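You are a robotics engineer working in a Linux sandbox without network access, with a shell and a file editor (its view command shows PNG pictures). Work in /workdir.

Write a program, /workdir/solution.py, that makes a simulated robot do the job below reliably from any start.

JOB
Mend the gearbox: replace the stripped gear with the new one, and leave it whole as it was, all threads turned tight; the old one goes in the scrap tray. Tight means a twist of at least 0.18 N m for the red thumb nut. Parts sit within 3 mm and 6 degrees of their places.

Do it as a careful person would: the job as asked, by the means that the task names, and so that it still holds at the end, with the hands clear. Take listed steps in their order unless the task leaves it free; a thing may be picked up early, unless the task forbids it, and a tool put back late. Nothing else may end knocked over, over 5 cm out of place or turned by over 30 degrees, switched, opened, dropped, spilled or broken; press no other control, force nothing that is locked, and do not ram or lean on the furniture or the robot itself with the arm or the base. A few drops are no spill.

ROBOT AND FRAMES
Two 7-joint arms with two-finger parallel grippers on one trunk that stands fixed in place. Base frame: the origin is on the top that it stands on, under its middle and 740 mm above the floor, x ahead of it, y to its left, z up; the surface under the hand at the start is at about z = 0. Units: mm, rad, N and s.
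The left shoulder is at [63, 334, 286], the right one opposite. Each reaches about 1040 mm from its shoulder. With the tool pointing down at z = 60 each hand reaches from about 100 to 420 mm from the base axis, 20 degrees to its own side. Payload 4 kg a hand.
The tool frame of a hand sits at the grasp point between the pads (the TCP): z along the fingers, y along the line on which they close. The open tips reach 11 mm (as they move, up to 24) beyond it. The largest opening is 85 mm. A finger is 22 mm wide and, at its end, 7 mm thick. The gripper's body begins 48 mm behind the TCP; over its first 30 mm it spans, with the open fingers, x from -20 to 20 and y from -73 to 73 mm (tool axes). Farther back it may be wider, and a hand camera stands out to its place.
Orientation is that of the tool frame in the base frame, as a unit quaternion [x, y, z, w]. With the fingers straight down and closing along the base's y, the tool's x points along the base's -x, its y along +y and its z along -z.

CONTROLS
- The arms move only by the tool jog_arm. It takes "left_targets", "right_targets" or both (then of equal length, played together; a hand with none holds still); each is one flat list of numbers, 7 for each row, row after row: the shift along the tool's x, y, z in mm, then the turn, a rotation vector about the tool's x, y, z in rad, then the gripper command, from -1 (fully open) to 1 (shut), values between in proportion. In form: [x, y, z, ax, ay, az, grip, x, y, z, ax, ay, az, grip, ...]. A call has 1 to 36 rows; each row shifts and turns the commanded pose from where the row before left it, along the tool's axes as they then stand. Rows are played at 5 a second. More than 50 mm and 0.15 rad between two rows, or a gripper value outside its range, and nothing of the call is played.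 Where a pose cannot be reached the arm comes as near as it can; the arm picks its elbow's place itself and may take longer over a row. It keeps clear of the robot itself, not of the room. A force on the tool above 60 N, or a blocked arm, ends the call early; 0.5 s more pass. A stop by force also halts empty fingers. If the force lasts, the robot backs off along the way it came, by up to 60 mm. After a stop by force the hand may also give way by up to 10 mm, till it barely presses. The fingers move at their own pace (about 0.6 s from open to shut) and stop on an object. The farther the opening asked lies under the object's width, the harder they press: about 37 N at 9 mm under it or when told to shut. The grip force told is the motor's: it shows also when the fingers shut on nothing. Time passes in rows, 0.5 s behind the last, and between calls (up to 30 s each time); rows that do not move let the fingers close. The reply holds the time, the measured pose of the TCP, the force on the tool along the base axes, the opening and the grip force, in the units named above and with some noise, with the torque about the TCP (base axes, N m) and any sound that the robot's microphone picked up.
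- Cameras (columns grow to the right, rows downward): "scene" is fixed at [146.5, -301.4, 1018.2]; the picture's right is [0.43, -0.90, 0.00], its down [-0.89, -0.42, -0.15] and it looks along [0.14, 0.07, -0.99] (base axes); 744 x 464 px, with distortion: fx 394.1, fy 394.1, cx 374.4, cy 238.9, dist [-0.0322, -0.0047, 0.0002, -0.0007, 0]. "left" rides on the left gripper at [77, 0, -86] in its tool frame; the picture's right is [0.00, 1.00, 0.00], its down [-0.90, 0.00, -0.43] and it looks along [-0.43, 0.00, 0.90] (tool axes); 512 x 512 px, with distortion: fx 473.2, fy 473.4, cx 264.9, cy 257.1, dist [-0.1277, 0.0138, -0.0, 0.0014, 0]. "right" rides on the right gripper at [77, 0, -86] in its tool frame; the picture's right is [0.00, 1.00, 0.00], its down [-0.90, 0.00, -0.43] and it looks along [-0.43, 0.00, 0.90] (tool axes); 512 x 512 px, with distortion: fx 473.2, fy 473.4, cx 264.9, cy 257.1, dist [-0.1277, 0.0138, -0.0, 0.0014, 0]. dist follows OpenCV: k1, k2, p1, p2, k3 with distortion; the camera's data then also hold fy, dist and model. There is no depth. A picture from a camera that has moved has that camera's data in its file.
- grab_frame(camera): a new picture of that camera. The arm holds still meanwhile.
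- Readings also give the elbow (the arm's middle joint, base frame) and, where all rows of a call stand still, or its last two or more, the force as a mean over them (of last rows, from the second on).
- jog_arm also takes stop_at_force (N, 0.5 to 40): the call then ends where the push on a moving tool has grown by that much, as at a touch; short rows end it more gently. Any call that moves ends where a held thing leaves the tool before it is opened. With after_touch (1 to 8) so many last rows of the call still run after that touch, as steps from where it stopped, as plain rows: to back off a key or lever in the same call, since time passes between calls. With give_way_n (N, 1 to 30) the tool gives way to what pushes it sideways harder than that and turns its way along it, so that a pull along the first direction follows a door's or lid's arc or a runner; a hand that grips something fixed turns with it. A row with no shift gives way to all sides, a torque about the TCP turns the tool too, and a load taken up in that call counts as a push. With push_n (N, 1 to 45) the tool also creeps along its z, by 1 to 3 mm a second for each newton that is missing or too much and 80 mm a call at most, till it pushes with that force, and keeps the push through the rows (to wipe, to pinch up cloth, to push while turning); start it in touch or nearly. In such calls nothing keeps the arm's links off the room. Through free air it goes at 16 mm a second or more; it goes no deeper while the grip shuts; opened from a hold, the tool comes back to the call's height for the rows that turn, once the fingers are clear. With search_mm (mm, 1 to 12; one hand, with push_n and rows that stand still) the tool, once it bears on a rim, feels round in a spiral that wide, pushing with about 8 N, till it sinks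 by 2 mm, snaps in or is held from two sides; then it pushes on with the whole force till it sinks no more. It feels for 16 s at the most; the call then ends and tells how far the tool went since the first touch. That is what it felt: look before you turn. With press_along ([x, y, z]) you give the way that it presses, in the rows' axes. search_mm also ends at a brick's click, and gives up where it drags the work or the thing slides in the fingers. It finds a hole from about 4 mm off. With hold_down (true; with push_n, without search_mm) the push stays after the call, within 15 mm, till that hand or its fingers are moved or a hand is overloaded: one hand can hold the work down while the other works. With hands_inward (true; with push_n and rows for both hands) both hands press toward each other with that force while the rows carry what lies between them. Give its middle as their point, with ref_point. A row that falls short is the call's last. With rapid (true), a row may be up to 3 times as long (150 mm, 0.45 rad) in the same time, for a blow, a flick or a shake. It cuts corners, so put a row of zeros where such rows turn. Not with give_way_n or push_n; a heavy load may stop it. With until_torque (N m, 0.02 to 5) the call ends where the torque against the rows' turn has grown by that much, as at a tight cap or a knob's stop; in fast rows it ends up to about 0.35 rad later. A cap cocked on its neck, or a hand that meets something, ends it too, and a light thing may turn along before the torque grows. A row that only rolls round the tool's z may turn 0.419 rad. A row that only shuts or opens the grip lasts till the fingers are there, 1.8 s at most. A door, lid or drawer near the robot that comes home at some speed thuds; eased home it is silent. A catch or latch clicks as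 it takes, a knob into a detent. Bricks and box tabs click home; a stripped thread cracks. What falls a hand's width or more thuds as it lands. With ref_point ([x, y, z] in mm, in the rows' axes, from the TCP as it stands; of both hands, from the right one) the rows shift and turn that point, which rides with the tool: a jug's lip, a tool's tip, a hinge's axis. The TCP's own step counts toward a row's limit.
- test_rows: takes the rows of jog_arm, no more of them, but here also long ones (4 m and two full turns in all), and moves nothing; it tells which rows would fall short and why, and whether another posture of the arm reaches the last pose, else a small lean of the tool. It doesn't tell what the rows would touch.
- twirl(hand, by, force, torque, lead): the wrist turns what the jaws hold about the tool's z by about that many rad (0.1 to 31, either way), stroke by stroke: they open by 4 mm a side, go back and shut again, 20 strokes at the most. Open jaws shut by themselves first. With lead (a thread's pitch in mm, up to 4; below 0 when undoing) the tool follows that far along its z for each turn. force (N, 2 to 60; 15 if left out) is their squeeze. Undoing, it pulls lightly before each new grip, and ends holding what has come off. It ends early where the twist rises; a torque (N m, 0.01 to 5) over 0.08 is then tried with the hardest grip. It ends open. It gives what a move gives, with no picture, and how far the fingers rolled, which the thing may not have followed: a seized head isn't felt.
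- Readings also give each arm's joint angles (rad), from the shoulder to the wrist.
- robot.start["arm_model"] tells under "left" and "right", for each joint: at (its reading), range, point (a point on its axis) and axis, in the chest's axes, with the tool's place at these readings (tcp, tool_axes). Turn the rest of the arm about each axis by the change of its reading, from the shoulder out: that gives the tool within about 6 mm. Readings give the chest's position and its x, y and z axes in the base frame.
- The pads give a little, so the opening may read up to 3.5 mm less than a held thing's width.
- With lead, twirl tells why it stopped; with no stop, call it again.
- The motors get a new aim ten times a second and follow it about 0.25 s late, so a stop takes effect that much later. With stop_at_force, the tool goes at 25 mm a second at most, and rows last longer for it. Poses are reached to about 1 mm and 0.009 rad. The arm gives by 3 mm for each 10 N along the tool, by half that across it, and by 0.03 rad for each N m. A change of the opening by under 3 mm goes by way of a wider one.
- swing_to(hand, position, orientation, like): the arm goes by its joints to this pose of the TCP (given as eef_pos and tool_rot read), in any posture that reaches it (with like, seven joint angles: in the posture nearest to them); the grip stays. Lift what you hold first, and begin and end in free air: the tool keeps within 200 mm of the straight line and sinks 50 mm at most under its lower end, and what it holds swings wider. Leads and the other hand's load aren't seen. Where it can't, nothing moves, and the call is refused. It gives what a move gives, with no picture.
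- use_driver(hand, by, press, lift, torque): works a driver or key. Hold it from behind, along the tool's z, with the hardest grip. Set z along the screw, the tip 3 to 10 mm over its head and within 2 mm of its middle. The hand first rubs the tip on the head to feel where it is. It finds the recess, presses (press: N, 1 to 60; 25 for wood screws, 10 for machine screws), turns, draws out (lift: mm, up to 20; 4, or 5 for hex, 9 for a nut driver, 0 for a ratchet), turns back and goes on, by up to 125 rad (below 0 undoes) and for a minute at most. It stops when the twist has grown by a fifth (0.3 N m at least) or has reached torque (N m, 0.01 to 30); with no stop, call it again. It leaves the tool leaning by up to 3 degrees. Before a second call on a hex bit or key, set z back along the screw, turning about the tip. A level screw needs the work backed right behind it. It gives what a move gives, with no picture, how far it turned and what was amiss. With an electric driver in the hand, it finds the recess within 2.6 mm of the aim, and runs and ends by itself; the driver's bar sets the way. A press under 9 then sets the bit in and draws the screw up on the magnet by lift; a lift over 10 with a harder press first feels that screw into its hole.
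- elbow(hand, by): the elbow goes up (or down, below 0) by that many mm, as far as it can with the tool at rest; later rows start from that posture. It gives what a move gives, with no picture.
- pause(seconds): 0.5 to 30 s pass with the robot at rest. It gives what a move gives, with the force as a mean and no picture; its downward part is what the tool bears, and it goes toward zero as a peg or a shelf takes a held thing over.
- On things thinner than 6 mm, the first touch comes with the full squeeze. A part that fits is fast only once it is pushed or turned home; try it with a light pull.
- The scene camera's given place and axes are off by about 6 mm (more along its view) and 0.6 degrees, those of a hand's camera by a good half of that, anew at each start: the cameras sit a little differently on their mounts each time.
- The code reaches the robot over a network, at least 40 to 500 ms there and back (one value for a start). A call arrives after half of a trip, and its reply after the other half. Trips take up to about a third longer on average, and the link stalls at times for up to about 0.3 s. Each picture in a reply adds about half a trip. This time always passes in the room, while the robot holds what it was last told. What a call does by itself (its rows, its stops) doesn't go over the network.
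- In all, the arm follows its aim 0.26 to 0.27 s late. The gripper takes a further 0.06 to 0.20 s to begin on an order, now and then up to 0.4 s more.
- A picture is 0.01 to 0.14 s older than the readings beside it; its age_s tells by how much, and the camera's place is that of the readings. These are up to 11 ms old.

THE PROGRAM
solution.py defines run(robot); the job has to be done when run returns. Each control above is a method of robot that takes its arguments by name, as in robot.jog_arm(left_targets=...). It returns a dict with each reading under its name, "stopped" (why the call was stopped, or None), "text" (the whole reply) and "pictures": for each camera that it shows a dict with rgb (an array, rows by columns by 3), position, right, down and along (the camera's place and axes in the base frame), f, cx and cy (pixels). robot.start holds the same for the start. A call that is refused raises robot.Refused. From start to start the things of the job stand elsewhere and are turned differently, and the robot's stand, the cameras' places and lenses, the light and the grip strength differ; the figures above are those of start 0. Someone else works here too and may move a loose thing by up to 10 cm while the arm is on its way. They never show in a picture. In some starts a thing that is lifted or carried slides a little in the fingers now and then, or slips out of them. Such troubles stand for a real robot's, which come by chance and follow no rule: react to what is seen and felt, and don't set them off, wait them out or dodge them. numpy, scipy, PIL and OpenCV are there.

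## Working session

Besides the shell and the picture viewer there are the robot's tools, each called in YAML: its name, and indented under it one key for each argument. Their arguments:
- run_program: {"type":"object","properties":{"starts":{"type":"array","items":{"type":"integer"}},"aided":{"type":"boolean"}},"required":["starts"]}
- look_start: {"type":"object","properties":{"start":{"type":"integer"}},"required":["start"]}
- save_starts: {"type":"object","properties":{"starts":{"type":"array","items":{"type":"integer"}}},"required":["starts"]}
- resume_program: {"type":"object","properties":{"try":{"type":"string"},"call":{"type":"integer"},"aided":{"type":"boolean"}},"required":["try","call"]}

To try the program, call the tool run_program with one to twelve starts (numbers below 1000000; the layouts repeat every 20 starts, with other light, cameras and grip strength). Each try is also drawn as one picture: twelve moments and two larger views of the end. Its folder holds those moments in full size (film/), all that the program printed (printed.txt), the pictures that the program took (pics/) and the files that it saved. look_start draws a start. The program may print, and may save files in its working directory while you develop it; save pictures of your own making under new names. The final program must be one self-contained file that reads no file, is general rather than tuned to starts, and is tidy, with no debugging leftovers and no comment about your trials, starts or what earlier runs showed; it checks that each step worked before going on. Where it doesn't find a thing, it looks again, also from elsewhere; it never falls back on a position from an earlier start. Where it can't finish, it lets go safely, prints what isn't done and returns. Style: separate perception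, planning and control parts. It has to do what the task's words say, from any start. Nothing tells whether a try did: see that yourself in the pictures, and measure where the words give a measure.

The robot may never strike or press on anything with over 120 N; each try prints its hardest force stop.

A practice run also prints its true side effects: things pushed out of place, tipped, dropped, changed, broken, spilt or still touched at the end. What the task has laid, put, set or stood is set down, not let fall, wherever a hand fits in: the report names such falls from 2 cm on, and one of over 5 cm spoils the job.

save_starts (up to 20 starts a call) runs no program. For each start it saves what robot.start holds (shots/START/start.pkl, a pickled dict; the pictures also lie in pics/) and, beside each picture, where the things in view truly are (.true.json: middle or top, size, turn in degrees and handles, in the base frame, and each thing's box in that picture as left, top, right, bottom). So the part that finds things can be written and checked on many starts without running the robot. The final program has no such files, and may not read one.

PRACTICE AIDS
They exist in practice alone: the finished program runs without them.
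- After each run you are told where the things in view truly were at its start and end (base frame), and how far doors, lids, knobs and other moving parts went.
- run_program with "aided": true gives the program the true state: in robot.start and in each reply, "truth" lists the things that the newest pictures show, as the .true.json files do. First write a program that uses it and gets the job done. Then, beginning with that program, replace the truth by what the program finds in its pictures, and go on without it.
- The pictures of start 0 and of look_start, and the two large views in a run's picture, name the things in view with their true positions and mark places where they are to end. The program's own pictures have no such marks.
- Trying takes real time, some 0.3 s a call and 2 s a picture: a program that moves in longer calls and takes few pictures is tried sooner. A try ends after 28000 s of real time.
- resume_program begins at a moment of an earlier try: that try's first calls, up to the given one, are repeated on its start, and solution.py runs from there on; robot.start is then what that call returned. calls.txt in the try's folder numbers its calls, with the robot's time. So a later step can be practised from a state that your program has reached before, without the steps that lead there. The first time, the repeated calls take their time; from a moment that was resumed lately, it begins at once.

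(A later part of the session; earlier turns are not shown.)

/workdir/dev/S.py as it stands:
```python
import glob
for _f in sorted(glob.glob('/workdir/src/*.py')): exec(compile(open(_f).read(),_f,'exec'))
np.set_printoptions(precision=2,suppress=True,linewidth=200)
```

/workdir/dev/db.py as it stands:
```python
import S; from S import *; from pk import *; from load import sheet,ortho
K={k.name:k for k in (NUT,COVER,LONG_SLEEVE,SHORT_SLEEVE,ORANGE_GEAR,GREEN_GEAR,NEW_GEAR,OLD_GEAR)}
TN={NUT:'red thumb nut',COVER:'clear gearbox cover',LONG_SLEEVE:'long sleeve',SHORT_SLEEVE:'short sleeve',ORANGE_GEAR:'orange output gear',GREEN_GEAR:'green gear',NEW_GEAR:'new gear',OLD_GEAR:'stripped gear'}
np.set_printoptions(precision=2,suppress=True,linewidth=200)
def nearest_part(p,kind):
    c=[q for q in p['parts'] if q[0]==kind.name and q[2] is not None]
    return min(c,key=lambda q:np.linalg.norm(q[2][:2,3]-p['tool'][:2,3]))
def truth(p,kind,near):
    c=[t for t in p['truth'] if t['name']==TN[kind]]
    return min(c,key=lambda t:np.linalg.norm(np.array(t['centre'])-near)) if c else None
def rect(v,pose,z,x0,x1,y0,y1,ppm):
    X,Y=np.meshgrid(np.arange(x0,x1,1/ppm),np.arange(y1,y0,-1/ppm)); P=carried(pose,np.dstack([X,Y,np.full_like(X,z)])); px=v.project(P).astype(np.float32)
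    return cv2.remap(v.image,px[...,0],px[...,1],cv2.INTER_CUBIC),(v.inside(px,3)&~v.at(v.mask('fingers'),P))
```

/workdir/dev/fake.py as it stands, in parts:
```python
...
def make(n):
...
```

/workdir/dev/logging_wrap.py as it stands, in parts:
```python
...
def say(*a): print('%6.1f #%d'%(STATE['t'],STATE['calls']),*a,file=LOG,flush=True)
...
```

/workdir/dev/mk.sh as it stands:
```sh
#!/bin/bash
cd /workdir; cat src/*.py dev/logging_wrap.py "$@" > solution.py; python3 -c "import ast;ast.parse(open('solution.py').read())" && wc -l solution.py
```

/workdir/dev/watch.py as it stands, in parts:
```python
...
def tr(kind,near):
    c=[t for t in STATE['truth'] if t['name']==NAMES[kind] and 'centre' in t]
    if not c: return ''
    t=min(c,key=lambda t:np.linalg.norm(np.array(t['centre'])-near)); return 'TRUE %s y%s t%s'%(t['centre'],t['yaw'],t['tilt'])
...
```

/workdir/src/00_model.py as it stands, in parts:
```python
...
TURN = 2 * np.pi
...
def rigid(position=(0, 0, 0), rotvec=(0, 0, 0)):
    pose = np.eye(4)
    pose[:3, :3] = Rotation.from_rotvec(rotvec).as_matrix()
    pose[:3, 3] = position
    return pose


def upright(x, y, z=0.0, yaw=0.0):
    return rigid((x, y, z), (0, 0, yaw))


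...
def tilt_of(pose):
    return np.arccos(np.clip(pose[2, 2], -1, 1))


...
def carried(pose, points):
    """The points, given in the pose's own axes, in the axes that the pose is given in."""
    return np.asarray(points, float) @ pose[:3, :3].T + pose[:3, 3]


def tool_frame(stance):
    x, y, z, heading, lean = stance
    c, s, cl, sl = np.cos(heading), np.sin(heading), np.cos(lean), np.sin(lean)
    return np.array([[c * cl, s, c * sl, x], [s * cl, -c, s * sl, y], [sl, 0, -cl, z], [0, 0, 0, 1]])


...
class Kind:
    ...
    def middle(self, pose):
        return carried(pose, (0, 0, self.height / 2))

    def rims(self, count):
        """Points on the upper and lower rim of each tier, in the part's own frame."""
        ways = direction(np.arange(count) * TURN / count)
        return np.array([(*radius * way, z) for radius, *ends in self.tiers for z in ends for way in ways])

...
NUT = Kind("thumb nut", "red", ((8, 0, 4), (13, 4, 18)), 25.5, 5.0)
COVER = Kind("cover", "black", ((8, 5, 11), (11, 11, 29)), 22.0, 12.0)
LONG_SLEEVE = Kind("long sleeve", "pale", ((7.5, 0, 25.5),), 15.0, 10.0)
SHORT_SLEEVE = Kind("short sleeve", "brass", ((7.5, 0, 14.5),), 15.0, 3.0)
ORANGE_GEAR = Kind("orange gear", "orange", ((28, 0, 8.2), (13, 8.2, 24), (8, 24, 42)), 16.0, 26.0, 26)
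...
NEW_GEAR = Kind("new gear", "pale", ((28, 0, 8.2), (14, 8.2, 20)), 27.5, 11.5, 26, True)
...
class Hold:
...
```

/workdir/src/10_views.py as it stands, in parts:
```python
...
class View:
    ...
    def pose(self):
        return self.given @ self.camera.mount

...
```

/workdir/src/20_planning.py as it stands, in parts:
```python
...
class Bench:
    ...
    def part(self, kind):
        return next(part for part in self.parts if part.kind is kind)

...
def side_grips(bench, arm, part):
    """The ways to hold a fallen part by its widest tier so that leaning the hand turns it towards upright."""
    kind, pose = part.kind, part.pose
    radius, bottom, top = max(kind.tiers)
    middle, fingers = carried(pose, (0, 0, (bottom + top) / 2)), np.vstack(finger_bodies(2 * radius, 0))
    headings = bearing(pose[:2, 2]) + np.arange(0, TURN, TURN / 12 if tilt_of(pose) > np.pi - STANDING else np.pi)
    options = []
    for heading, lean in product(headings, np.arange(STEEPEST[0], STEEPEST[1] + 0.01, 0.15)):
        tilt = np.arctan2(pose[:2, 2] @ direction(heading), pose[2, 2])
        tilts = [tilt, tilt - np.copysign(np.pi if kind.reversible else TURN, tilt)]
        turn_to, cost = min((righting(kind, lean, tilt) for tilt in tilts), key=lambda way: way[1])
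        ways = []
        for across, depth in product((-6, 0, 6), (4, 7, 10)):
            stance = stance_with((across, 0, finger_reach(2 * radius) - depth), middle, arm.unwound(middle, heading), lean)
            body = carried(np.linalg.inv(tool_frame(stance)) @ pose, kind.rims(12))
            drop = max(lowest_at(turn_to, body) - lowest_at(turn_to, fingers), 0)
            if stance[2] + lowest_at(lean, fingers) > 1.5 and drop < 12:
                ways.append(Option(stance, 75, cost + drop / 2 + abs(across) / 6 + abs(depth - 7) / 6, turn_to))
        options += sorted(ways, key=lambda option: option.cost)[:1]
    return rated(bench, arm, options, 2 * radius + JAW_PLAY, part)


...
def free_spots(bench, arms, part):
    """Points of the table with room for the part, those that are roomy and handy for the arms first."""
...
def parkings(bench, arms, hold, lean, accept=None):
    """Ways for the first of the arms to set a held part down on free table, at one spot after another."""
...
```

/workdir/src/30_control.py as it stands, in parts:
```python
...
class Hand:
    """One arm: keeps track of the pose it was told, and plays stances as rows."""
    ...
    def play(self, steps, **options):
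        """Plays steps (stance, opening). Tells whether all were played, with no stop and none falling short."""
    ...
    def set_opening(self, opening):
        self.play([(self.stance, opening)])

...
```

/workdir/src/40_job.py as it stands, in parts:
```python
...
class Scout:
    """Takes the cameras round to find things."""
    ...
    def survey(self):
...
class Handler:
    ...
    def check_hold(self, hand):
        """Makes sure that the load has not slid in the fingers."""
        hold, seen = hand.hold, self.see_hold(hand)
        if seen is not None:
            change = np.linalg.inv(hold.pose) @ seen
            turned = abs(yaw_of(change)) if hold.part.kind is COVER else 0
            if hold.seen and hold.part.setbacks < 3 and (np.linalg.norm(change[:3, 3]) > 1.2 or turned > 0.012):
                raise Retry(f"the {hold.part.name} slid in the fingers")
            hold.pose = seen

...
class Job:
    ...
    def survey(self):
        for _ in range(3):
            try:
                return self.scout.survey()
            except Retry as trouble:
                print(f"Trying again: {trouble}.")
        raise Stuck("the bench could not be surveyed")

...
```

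```bash
cd /workdir; python3 dev/lg.py 026 28 | cut -c1-190; python3 dev/lg.py 026 23 | cut -c1-190 | head -16
```

```text
== 026_start28
 673.8 #347 reply [ 215.2 -290.1 133.1] F [1. 0.2 0.6] w 0.0 stopped in row 9 (left hand): the held thing left the tool
 673.8 #347 pick_up left cover<hand pose[ 215.5 -289.9 66.9] y-90.1 t0.0> RAISED Retry('the cover is not in the fingers')
 676.2 #349 put_aside left -> None
 705.2 #370 find_on_axis cover<lost pose[ 216.1 -290.3 96.9] y-90.1 t0.0> -> pose[ 214.4 -289.7 66.9] y-89.8 t0.0
 705.2 #370 find cover<astray pose[ 214.4 -289.7 66.9] y-89.8 t0.0> -> None
 948.0 #542 reply [ 369.4 -379. 97.7] F [ 0.3 -0.1 0.3] w 0.2 stopped in row 13 (right hand): the held thing left the tool
 948.0 #542 scrap right RAISED Retry('the stripped gear is not in the fingers')
 950.5 #544 put_aside right -> None
 983.3 #562 locate [.,.,.] stripped gear [ 378.7 -320. 10. ] -> pose[ 378.5 -319. 0. ] y9.0 t0.0
 983.3 #562 find stripped gear<table pose[ 378.5 -319. 0. ] y9.0 t0.0> -> None
1130.1 #669 hold green gear w 27.6 d [-3.4 -0.2] dyaw -0.19 pose[ 212.7 -307.2 91.9] y-101.4 t0.2 TRUE [213.0, -307.0, 107.0] y-101.0 t0
1130.1 #669 insert left RAISED Retry('the green gear slid in the fingers')
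1146.2 #680 put_aside left -> None
1338.4 #837 UNSEEN cover lost d [0. 0.] pose[417.5 55.1 0. ] y146.8 t0.0 TRUE [478.0, 85.0, 15.0] y148.0 t0
1338.4 #837 pick_up left cover<lost pose[417.5 55.1 0. ] y146.8 t0.0> RAISED Retry('the cover is not where it was')
1369.3 #861 locate cover [487.9 81.1 14.5] -> pose[488.1 78.6 0. ] y148.1 t0.0
1369.3 #861 find cover<table pose[488.1 78.6 0. ] y148.1 t0.0> -> None
1396.0 #883 reply [487.2 78.2 74.9] F [ 0.2 -0.4 -0.7] w 0.0 stopped in row 12 (left hand): the held thing left the tool
1396.0 #883 pick_up left cover<hand pose[488.2 78.9 0. ] y148.1 t0.0> RAISED Retry('the cover is not in the fingers')
1398.8 #885 put_aside left -> None
1434.8 #911 locate cover [489.5 77.7 14.5] -> pose[490.3 76.2 0. ] y148.1 t0.0
1434.8 #911 find cover<table pose[490.3 76.2 0. ] y148.1 t0.0> -> None
1465.3 #935 reply [412.8 67.1 137.1] F [ 0.5 -0.4 0.1] w 0.0 heard: thud | stopped in row 10 (left hand): the held thing left the tool
1465.3 #935 insert left RAISED Retry('the cover is not in the fingers')
1467.7 #937 put_aside left -> None
1497.9 #961 locate cover [435.8 99.2 14.5] -> pose[436.9 97.7 0. ] y145.3 t0.0
1497.9 #961 find cover<table pose[436.9 97.7 0. ] y145.3 t0.0> -> None
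1534.2 #986 hold cover w 21.6 UNSEEN pose[ 214.3 -289.6 103.4] y-89.7 t0.2 TRUE [214.0, -302.0, 115.0] y-89.0 t0
1553.5 #997 press left 4 -> None
1565.6 #1002 press left 4 -> None
1575.4 #1005 press left 4 -> None
1578.0 #1007 insert left RAISED Retry('the cover stopped 2.3 mm short of its seat')
1594.1 #1017 put_aside left -> None
1621.5 #1041 hold cover w 22.0 UNSEEN pose[ 217.3 -289.4 100.2] y-89.7 t0.3 TRUE [217.0, -301.0, 115.0] y-90.0 t0
2192.2 #1337 main left calibrated [np.True_, np.True_] real 2593.8246495723724
== 026_start23
 350.4 #194 reply [222.7 -63.4 100.9] F [0.8 0.1 0.9] w 0.2 stopped in row 17 (left hand): the held thing left the tool
 350.4 #194 park left 0.00 RAISED Retry('the thumb nut is not in the fingers')
 353.1 #196 put_aside left -> None
 384.9 #217 find_on_axis thumb nut<lost pose[223.8 -64.4 70.7] y-52.6 t0.1> -> None
 428.1 #244 locate thumb nut [371.8 -91.4 9. ] -> pose[372. -90.2 17.2] y-0.0 t180.0
 428.1 #244 find thumb nut<astray pose[372. -90.2 17.2] y-0.0 t180.0> -> None
 466.5 #265 turn_over thumb nut<lost pose[224.8 -62.9 17. ] y24.8 t179.7> -> None
 498.2 #286 find_on_axis thumb nut<lost pose[224.8 -62.9 17. ] y24.8 t179.7> -> None
 541.2 #313 locate thumb nut [225.3 -62.9 9. ] -> pose[224.9 -62.7 17.4] y0.0 t180.0
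 541.2 #313 find thumb nut<astray pose[224.9 -62.7 17.4] y0.0 t180.0> -> None
 586.1 #334 turn_over thumb nut<lost pose[295.8 -62. 17.2] y-14.9 t180.0> -> None
 632.4 #362 locate thumb nut [296.4 -62.5 9. ] -> pose[296. -62.1 17.2] y0.0 t180.0
 632.4 #362 find thumb nut<astray pose[296. -62.1 17.2] y0.0 t180.0> -> None
 676.0 #384 turn_over thumb nut<lost pose[296.9 -62.4 17.5] y11.1 t179.8> -> None
 718.7 #410 locate thumb nut [297.4 -63.1 9. ] -> pose[296.9 -62.7 17.1] y0.0 t180.0
```

```bash
cd /workdir; grep -E "hold cover|seen cover|cover slid" data/r026/026_start26.txt | sed 's/  */ /g' | cut -c1-170; echo; grep -B4 "found no way" data/r026/026_start24.txt | head -8 | sed 's/  */ /g' | cut -c1-220;  echo; grep -B3 "on its way: None" data/r026/026_start25.txt | head -5 | sed 's/  */ /g' | cut -c1-260; grep -E "^ *(45[0-6])\b" runs/026_start25/calls.txt | cut -c1-200; cat dev/drop_exp.py | head -40; cat dev/h1.py
```

```text
 649.1 #313 seen cover seat d [-0.2 -0.6] pose[ 215.2 -124.1 67. ] y-45.1 t0.0 TRUE [224.0, -132.0, 82.0] y-45.0 t0
 693.7 #335 seen cover table d [-0.8 1.5] pose[270.5 200. 0. ] y58.5 t0.0 TRUE [277.0, 210.0, 15.0] y58.0 t0
1176.3 #639 seen cover table d [-0. 0.1] pose[270.5 200.1 0. ] y58.3 t0.0 TRUE [277.0, 210.0, 15.0] y58.0 t0
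1181.0 #643 seen cover table d [ 0.2 -0. ] pose[270.7 200.1 0. ] y58.3 t0.0 TRUE [277.0, 210.0, 15.0] y58.0 t0
1195.2 #654 hold cover w 21.9 d [-0.3 -0. ] dyaw 0.61 pose[271.1 200.8 -0.1] y58.4 t0.0 TRUE [277.0, 211.0, 15.0] y58.0 t0
1211.4 #660 hold cover w 21.9 d [0.4 0.1] dyaw -0.78 pose[ 214.5 -124.8 101.6] y-45.1 t0.1 TRUE [222.0, -134.0, 116.0] y-46.0 t0
1211.4 #660 insert left RAISED Retry('the cover slid in the fingers')
1249.9 #671 seen cover table d [-0.4 -0.4] pose[248.9 174.7 0. ] y50.6 t0.0 TRUE [257.0, 184.0, 15.0] y50.0 t0
1254.2 #675 seen cover table d [-0.1 0.2] pose[248.8 174.9 0. ] y50.5 t0.0 TRUE [257.0, 184.0, 15.0] y50.0 t0
1258.9 #679 seen cover table d [ 1. -0.9] pose[249.8 174. 0. ] y50.4 t0.0 TRUE [257.0, 184.0, 15.0] y50.0 t0
1275.3 #692 hold cover w 22.0 d [-1.6 0.1] dyaw 0.56 pose[249.2 173.3 -0. ] y50.4 t0.1 TRUE [256.0, 183.0, 15.0] y50.0 t0
1292.0 #698 hold cover w 22.0 d [ 0.6 -0. ] dyaw -0.77 pose[ 216.6 -125. 100.8] y-44.8 t0.4 TRUE [225.0, -134.0, 116.0] y-46.0 t0
1292.0 #698 insert left RAISED Retry('the cover slid in the fingers')
1334.5 #708 seen cover table d [ 0.4 -0.2] pose[248.9 175.2 0. ] y50.7 t0.0 TRUE [257.0, 184.0, 15.0] y50.0 t0
1338.7 #712 seen cover table d [-0.1 0.2] pose[248.8 175.4 0. ] y50.5 t0.0 TRUE [257.0, 184.0, 15.0] y50.0 t0
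1342.0 #715 seen cover table d [ 0.9 -0.7] pose[249.7 174.7 0. ] y50.4 t0.0 TRUE [257.0, 184.0, 15.0] y50.0 t0
1357.2 #727 hold cover w 22.0 UNSEEN pose[249.6 174.6 -0.2] y50.4 t0.1 TRUE [257.0, 184.0, 15.0] y50.0 t0
1374.1 #733 hold cover w 22.0 d [-0.7 0.1] dyaw -0.16 pose[ 216.2 -122.3 102.6] y-45.0 t0.4 TRUE [225.0, -131.0, 118.0] y-45.0 t0
1395.6 #748 seen cover seat d [-0.7 -0.7] pose[ 214.7 -124.3 67. ] y-44.7 t0.0 TRUE [224.0, -132.0, 82.0] y-45.0 t0

 941.4 #478 seen stripped gear table d [-0.1 -0.2] pose[512.5 -41.8 0. ] y-54.3 t0.0 TRUE [514.0, -41.0, 10.0] y-54.0 t0
 945.6 #481 seen stripped gear table d [ 0. -0.] pose[512.6 -41.9 0. ] y-54.3 t0.0 TRUE [514.0, -41.0, 10.0] y-54.0 t0
 960.0 #493 hold stripped gear w 27.0 d [0. 0.] dyaw 0.06 pose[512.9 -42.8 0. ] y-54.3 t0.0 TRUE [515.0, -42.0, 10.0] y-54.0 t0
 964.5 #494 pick_up right stripped gear<hand pose[512.6 -41.9 0. ] y-54.3 t0.0> -> None
1004.1 #497 scrap right RAISED Retry('the right hand found no way')

 760.5 #442 reply [ 393.5 -136.3 33.6] F [-0.4 0.4 0.2] w 27.2 stopped in row 9 (left hand): touch
 764.8 #447 seen stripped gear table d [ 0. -0.1] pose[ 393.3 -136.6 0. ] y-155.3 t0.0 TRUE [394.0, -139.0, 10.0] y-155.0 t0
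 764.8 #447 park left 0.00 [.] -> None
 785.7 #454 pick_up right stripped gear<table pose[ 393.3 -136.6 0. ] y-155.3 t0.0> RAISED Retry('the right arm was stopped on its way: None')
450 773.8 s jog_arm
451 774.0 s test_rows
452 782.5 s jog_arm
453 784.6 s jog_arm
454 785.7 s pause
455 786.0 s test_rows
456 787.8 s jog_arm

rng=None
def dropped(job,hand,part):
    mode=rng.choice(['lean','fly','seat'],p=[.4,.35,.25] if part.kind is not COVER else [0,.6,.4]); STATE['tag']='/drop:%s:%s'%(part.kind.name,mode)
    if part is job.new and mode=='seat': mode='lean'
    if mode=='seat':
        a=rng.uniform(0,TURN); hand.move(hand.stance+[*rng.uniform(2,16)*direction(a),0,0,0]); hand.set_opening(jaw_gap(part.kind))
    else:
        start=hand.stance; o=job.go(hand,parkings(job.bench,hand.arm,part,hand.held))
        if o is None: raise Stuck('no park')
        if mode=='lean':
            for sgn in (1,-1):
                st=hand.stance+[0,0,-8,0,sgn*rng.uniform(.6,.95)]
                if hand.can_follow([st]) and job.bench.clearance([tool_frame(st)],hand_spheres(40))[0]>10: hand.move(st); break
            up=hand.stance.copy(); hand.set_opening(jaw_gap(part.kind)); up[2]+=30; hand.move(up); up=up.copy(); up[4]=0; hand.move(up)
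        else:
            d=start[:2]-hand.stance[:2]; d=d/np.linalg.norm(d); e=raised(hand.stance,25); hand.move(e); b=e+[*d*80,0,0,0]; hand.move(b)
            hand.play([(b+(e-b)*f,0 if f<.4 else jaw_gap(part.kind)) for f in (.33,.66,1,1.3)])
    last=hand.pose[:3,3]*[1,1,0]; hand.load=None; part.place='table'; part.pose=None; hand.set_opening(OPEN); hand.move(raised(hand.stance,50))
    others=[p.pose[:3,3] for p in job.bench.parts if p.kind is part.kind and p is not part]; found=None; base=STATE['tag']; STATE['tag']=base+'/far'
    for v in job.views_of(hand,last,330,(-2,0,2)):
        for t in STATE['truth']:
            if t['name']==NAMES[part.kind] and all(np.linalg.norm(np.array(t['centre'])[:2]-o[:2])>12 for o in others): found=t
    say('DROP',part.kind.name,mode,'from',last,found and (found['centre'],found['tilt'],found['yaw'],found['size']),'in box',found and carried(np.linalg.inv(job.bench.box),found['centre']))
    if found is None: return
    STATE['tag']=base+'/near'; list(job.views_of(hand,np.array(found['centre'])+rng.uniform(-6,6,3),170,(-2,-0.7,0.7,2)))
    P=true_pose(part.kind,np.zeros(3),[found])[0]
    if found['tilt']>5 and part.kind is not COVER: P=rigid(np.array(found['centre'])-[part.kind.height/2,0,0],(0,np.pi/2,0))
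    part.pose=P; STATE['tag']=''
    if np.abs(carried(np.linalg.inv(job.bench.box),found['centre'])[:2]/[100,55]).max()<1 and found['tilt']<3 and np.linalg.norm(P[:3,3]-part.seat[:3,3])<4:
        part.pose=upright(*part.seat[:3,3],yaw_of(P)); part.place='seat'; job.bring(part,'table')
def run(robot):
    global rng; rng=np.random.default_rng(int(abs(robot.start['left_eef_pos'][0])*10))
    job=STATE['job']=Job(Spy(robot))
    for t in robot.start['truth']:
        if 'centre' in t: SEEN.setdefault(t['name'],t)
    job.survey(); hand=job.main
    for part in [job.new]+job.nuts+[job.cover,job.long,job.short,job.orange,job.green,job.old]:
        try:
            if part.kind is NUT:
from db import *
P=run_pics(sys.argv[1] if (sys:=__import__('sys')) else '')
Q=[p for p in P if p['cam']==sys.argv[2]]
def given(p): c=p['pic']; return rigid(c['position'],Rotation.from_matrix(np.column_stack([c['right'],c['down'],c['along']])).as_rotvec())
X=np.median([np.linalg.inv(p['tool'])@given(p) for p in Q],0); X=rigid(X[:3,3],Rotation.from_matrix(X[:3,:3]).as_rotvec()); print(X[:3,3])
D=[]
for p in Q:
    d=np.linalg.inv(p['tool'])@given(p)@np.linalg.inv(X); D.append(np.linalg.norm(d[:3,3]))
    if 'screw_on' in p['tag']: print(p['n'],p['tag'][-30:],d[:3,3],Rotation.from_matrix(d[:3,:3]).as_rotvec()*1000,p['pic']['age_s'])
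print(np.percentile(D,[50,90,99]))
```

```bash
cd /workdir/dev; cat > q4.py <<'E'
from fake import *
def lying(kind,xy,tilt,yaw):
    P=upright(0,0,0,yaw)@rigid(rotvec=(0,tilt,0)); P[:3,3]=[*(xy-kind.middle(P)[:2]),-carried(P,kind.rims(24))[:,2].min()]; return P
F,J,d=make(int(sys.argv[1])); J.survey(); B=J.bench; rng=np.random.default_rng(1)
spots=[s for s in free_spots(B,[J.hands[0].arm],B.part(NUT))[:500]]
for kind,tilt in ((NUT,np.pi),(NUT,np.pi/2),(SHORT_SLEEVE,np.pi/2),(LONG_SLEEVE,np.pi/2),(NEW_GEAR,np.pi),(NEW_GEAR,2.44),(ORANGE_GEAR,2.1)):
    out=[]; part=B.part(kind); keep=part.pose,part.place
    for i in range(10):
        part.pose,part.place=lying(kind,spots[rng.integers(len(spots))][:2],tilt,rng.uniform(0,TURN)),'astray'
        best=min(((o[0].cost,h,o[0]) for h in J.hands if (o:=side_grips(B,h.arm,part))),default=None,key=lambda x:x[0])
        if best is None: out.append('none'); continue
        c,h,o=best; hold=Hold(part,np.linalg.inv(tool_frame(o.stance))@part.pose,2*kind.radius,o.stance[4]); part.place='hand'
        p=next(parkings(B,[h.arm],hold,o.turn_to),None)
        if p is None: out.append('nopark'); continue
        E=tool_frame(p.stance)@hold.pose; t=np.degrees(tilt_of(E)); t=min(t,180-t) if kind.reversible else t
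        out.append('%.2f>%.2f t%.0f d%.0f'%(o.stance[4],o.turn_to,t,carried(E,kind.rims(24))[:,2].min()))
    part.pose,part.place=keep; print(kind.name,int(np.degrees(tilt)),' | '.join(out),flush=True)
E
python3 q4.py 1
```

```text
thumb nut 180 0.00>0.00 t180 d0 | 0.00>0.00 t180 d0 | 0.00>0.00 t180 d0 | 0.00>0.00 t180 d0 | 0.00>0.00 t180 d0 | -0.30>-0.30 t180 d0 | 0.00>0.00 t180 d0 | 0.00>0.00 t180 d0 | 0.00>0.00 t180 d0 | 0.00>0.00 t180 d0
thumb nut 90 -0.30>1.05 t13 d1 | -0.15>-0.15 t90 d0 | -0.45>1.05 t4 d0 | -0.45>1.05 t4 d0 | -0.45>1.05 t4 d0 | 0.00>0.00 t90 d0 | 0.00>0.00 t90 d0 | 0.00>0.00 t90 d-0 | none | -0.30>1.05 t13 d1
short sleeve 90 0.45>-0.90 t13 d7 | 0.00>0.00 t90 d0 | -0.30>1.05 t13 d8 | 0.45>-0.90 t13 d7 | -0.30>1.05 t13 d8 | -0.30>1.05 t13 d8 | -0.30>1.05 t13 d8 | -0.30>1.05 t13 d8 | -0.30>1.05 t13 d8 | -0.30>1.05 t13 d8
long sleeve 90 -0.30>1.05 t13 d3 | -0.30>1.05 t13 d3 | -0.30>1.05 t13 d3 | -0.30>1.05 t13 d3 | 0.45>-0.90 t13 d2 | -0.30>1.05 t13 d3 | -0.30>1.05 t13 d3 | -0.30>1.05 t13 d3 | 0.45>-0.90 t13 d2 | -0.45>1.05 t4 d3
new gear 180 -0.60>0.97 t90 d-0 | -0.90>1.05 t68 d0 | -0.90>1.05 t68 d0 | -0.90>1.05 t68 d0 | -0.90>1.05 t68 d0 | -0.90>1.05 t68 d0 | none | -0.90>1.05 t68 d0 | -0.90>1.05 t68 d0 | -0.90>1.05 t68 d0
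new gear 139 0.00>-0.87 t90 d0 | -0.75>1.05 t37 d-0 | none | none | -0.90>1.05 t28 d-0 | -0.60>1.05 t45 d-0 | 0.45>0.45 t140 d-0 | -0.90>1.05 t28 d0 | -0.90>1.05 t28 d-0 | -0.90>1.05 t28 d0
orange gear 120 -0.60>1.05 t26 d0 | none | 0.45>0.98 t90 d-0 | -0.45>1.05 t34 d0 | 0.30>0.83 t90 d0 | -0.60>1.05 t26 d0 | -0.60>1.05 t26 d-0 | none | none | none
```

```bash
cd /workdir; python3 - <<'E'
def sub(p,a,b):
    s=open(p).read(); assert s.count(a)==1,(p,a,s.count(a)); open(p,'w').write(s.replace(a,b))
sub('src/20_planning.py','product((-6, 0, 6), (4, 7, 10))','product((-8, -4, 0, 4, 8), (3, 5, 7, 10))')
sub('src/40_job.py','or turned > 0.012)','or turned > 0.035)')
E
cd dev; python3 q4.py 1 > f1.txt & python3 q4.py 7 > f2.txt; wait; cat f1.txt f2.txt
```

```text
thumb nut 180 -0.60>0.97 t90 d4 | -0.60>0.97 t90 d4 | 0.90>-0.67 t90 d1 | 0.90>-0.67 t90 d1 | -0.60>0.97 t90 d4 | 0.90>-0.67 t90 d1 | -0.60>0.97 t90 d4 | -0.60>0.97 t90 d4 | -0.60>0.97 t90 d4 | -0.60>0.97 t90 d4
thumb nut 90 -0.30>1.05 t13 d1 | -0.15>-0.15 t90 d0 | -0.30>1.05 t13 d1 | -0.30>1.05 t13 d1 | none | 0.00>0.00 t90 d0 | 0.00>0.00 t90 d0 | 0.00>0.00 t90 d-0 | none | -0.30>1.05 t13 d1
short sleeve 90 0.45>-0.90 t13 d5 | 0.00>0.00 t90 d0 | -0.30>1.05 t13 d6 | 0.45>-0.90 t13 d5 | -0.30>1.05 t13 d6 | -0.30>1.05 t13 d6 | -0.30>1.05 t13 d6 | -0.30>1.05 t13 d6 | -0.30>1.05 t13 d6 | -0.30>1.05 t13 d6
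long sleeve 90 -0.30>1.05 t13 d0 | -0.30>1.05 t13 d0 | -0.30>1.05 t13 d0 | -0.30>1.05 t13 d0 | -0.45>1.05 t4 d1 | -0.30>1.05 t13 d0 | -0.30>1.05 t13 d0 | -0.30>1.05 t13 d0 | 0.45>-0.90 t13 d0 | -0.45>1.05 t4 d1
new gear 180 -0.60>0.97 t90 d-0 | -0.90>1.05 t68 d0 | -0.90>1.05 t68 d0 | -0.90>1.05 t68 d0 | -0.90>1.05 t68 d0 | -0.90>1.05 t68 d0 | none | -0.90>1.05 t68 d0 | -0.90>1.05 t68 d0 | -0.90>1.05 t68 d0
new gear 139 0.00>-0.87 t90 d0 | -0.75>1.05 t37 d-0 | none | none | -0.90>1.05 t28 d-0 | -0.60>1.05 t45 d-0 | 0.45>0.45 t140 d-0 | -0.90>1.05 t28 d0 | -0.90>1.05 t28 d-0 | -0.90>1.05 t28 d0
orange gear 120 -0.60>1.05 t26 d0 | none | 0.45>0.98 t90 d-0 | -0.45>1.05 t34 d0 | 0.30>0.83 t90 d0 | -0.60>1.05 t26 d0 | -0.60>1.05 t26 d-0 | none | none | none
thumb nut 180 0.75>-0.82 t90 d3 | 0.75>-0.82 t90 d3 | -0.60>0.97 t90 d4 | -0.60>0.97 t90 d4 | -0.60>0.97 t90 d4 | 0.90>-0.67 t90 d1 | -0.60>0.97 t90 d4 | -0.60>0.97 t90 d4 | 0.90>-0.67 t90 d1 | -0.60>0.97 t90 d4
thumb nut 90 -0.30>1.05 t13 d1 | 0.60>-0.90 t4 d0 | 0.60>-0.90 t4 d0 | -0.30>1.05 t13 d1 | -0.30>1.05 t13 d1 | -0.30>1.05 t13 d1 | 0.15>0.15 t90 d0 | none | 0.75>-0.82 t0 d0 | -0.45>1.05 t4 d0
short sleeve 90 -0.45>1.05 t4 d7 | 0.45>-0.90 t13 d5 | -0.30>1.05 t13 d6 | -0.30>1.05 t13 d6 | -0.30>1.05 t13 d6 | -0.30>1.05 t13 d6 | -0.30>1.05 t13 d6 | -0.30>1.05 t13 d6 | 0.45>-0.90 t13 d5 | -0.30>1.05 t13 d6
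long sleeve 90 -0.30>1.05 t13 d0 | -0.30>1.05 t13 d0 | -0.30>1.05 t13 d0 | -0.30>1.05 t13 d0 | 0.00>0.00 t90 d0 | none | -0.30>1.05 t13 d0 | -0.30>1.05 t13 d0 | 0.00>0.00 t90 d0 | none
new gear 180 -0.60>0.97 t90 d0 | -0.90>1.05 t68 d0 | -0.60>0.97 t90 d-0 | -0.90>1.05 t68 d0 | -0.90>1.05 t68 d0 | -0.90>1.05 t68 d0 | -0.90>1.05 t68 d0 | 1.05>-0.90 t68 d0 | -0.90>1.05 t68 d0 | 1.05>-0.90 t68 d0
new gear 139 0.00>0.87 t90 d0 | -0.75>1.05 t37 d0 | -0.30>1.05 t62 d-0 | -0.15>-0.15 t140 d-0 | none | -0.60>1.05 t45 d-0 | none | 0.15>1.02 t90 d-0 | -0.30>1.05 t62 d0 | -0.45>1.05 t54 d0
orange gear 120 -0.30>1.05 t43 d0 | -0.15>-0.68 t90 d0 | -0.45>1.05 t34 d-0 | -0.15>1.05 t52 d0 | -0.15>-0.68 t90 d0 | -0.75>1.05 t17 d-0 | -0.45>1.05 t34 d0 | 0.15>-0.90 t60 d-0 | -0.45>1.05 t34 d-0 | -0.15>1.05 t52 d-0
```

```bash
cd /workdir; cat > dev/inject.py <<'E'

_travel=Hand.travel; RNG={}; DROPS={}
P_DROP=lambda kind: 0.22 if kind is NUT else 0.25 if kind is COVER else 0.45
def travel(self,route,opening=None):
    if 'r' not in RNG: RNG['r']=np.random.default_rng(int(self.robot.start['pictures']['scene']['rgb'].sum()))
    rng=RNG['r']; h=self.hold
    if h is None or 'turn_over' in STATE['tag'] or 'put_aside' in STATE['tag'] or DROPS.get((id(h.part),len(STATE['job'].steps_left))) or rng.random()>P_DROP(h.part.kind): return _travel(self,route,opening)
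    DROPS[id(h.part),len(STATE['job'].steps_left)]=1
    steps=self.steps(route[:1])+self.steps([*route[:-1],route[-2],route[-1]],start=route[0]); k=int(rng.integers(0,len(steps)))
    self.play(steps[:k]+[(s,h.width+9) for s,_ in steps[k:k+2]])
    say('INJECT',h.part.name,'row',k,'of',len(steps),'at',self.pose[:3,3],'in box',carried(np.linalg.inv(STATE['job'].bench.box),self.pose[:3,3]))
    self.set_opening(0)
Hand.travel=travel
_find=Scout.find
def find(self,part):
    try: _find(self,part)
    finally: say('      find result',tr(part.kind,part.pose[:3,3]),'mine',part.kind.middle(part.pose),'t%.0f'%np.degrees(tilt_of(part.pose)))
Scout.find=find
E
dev/mk.sh dev/watch.py dev/inject.py
```

```text
2169 solution.py
```

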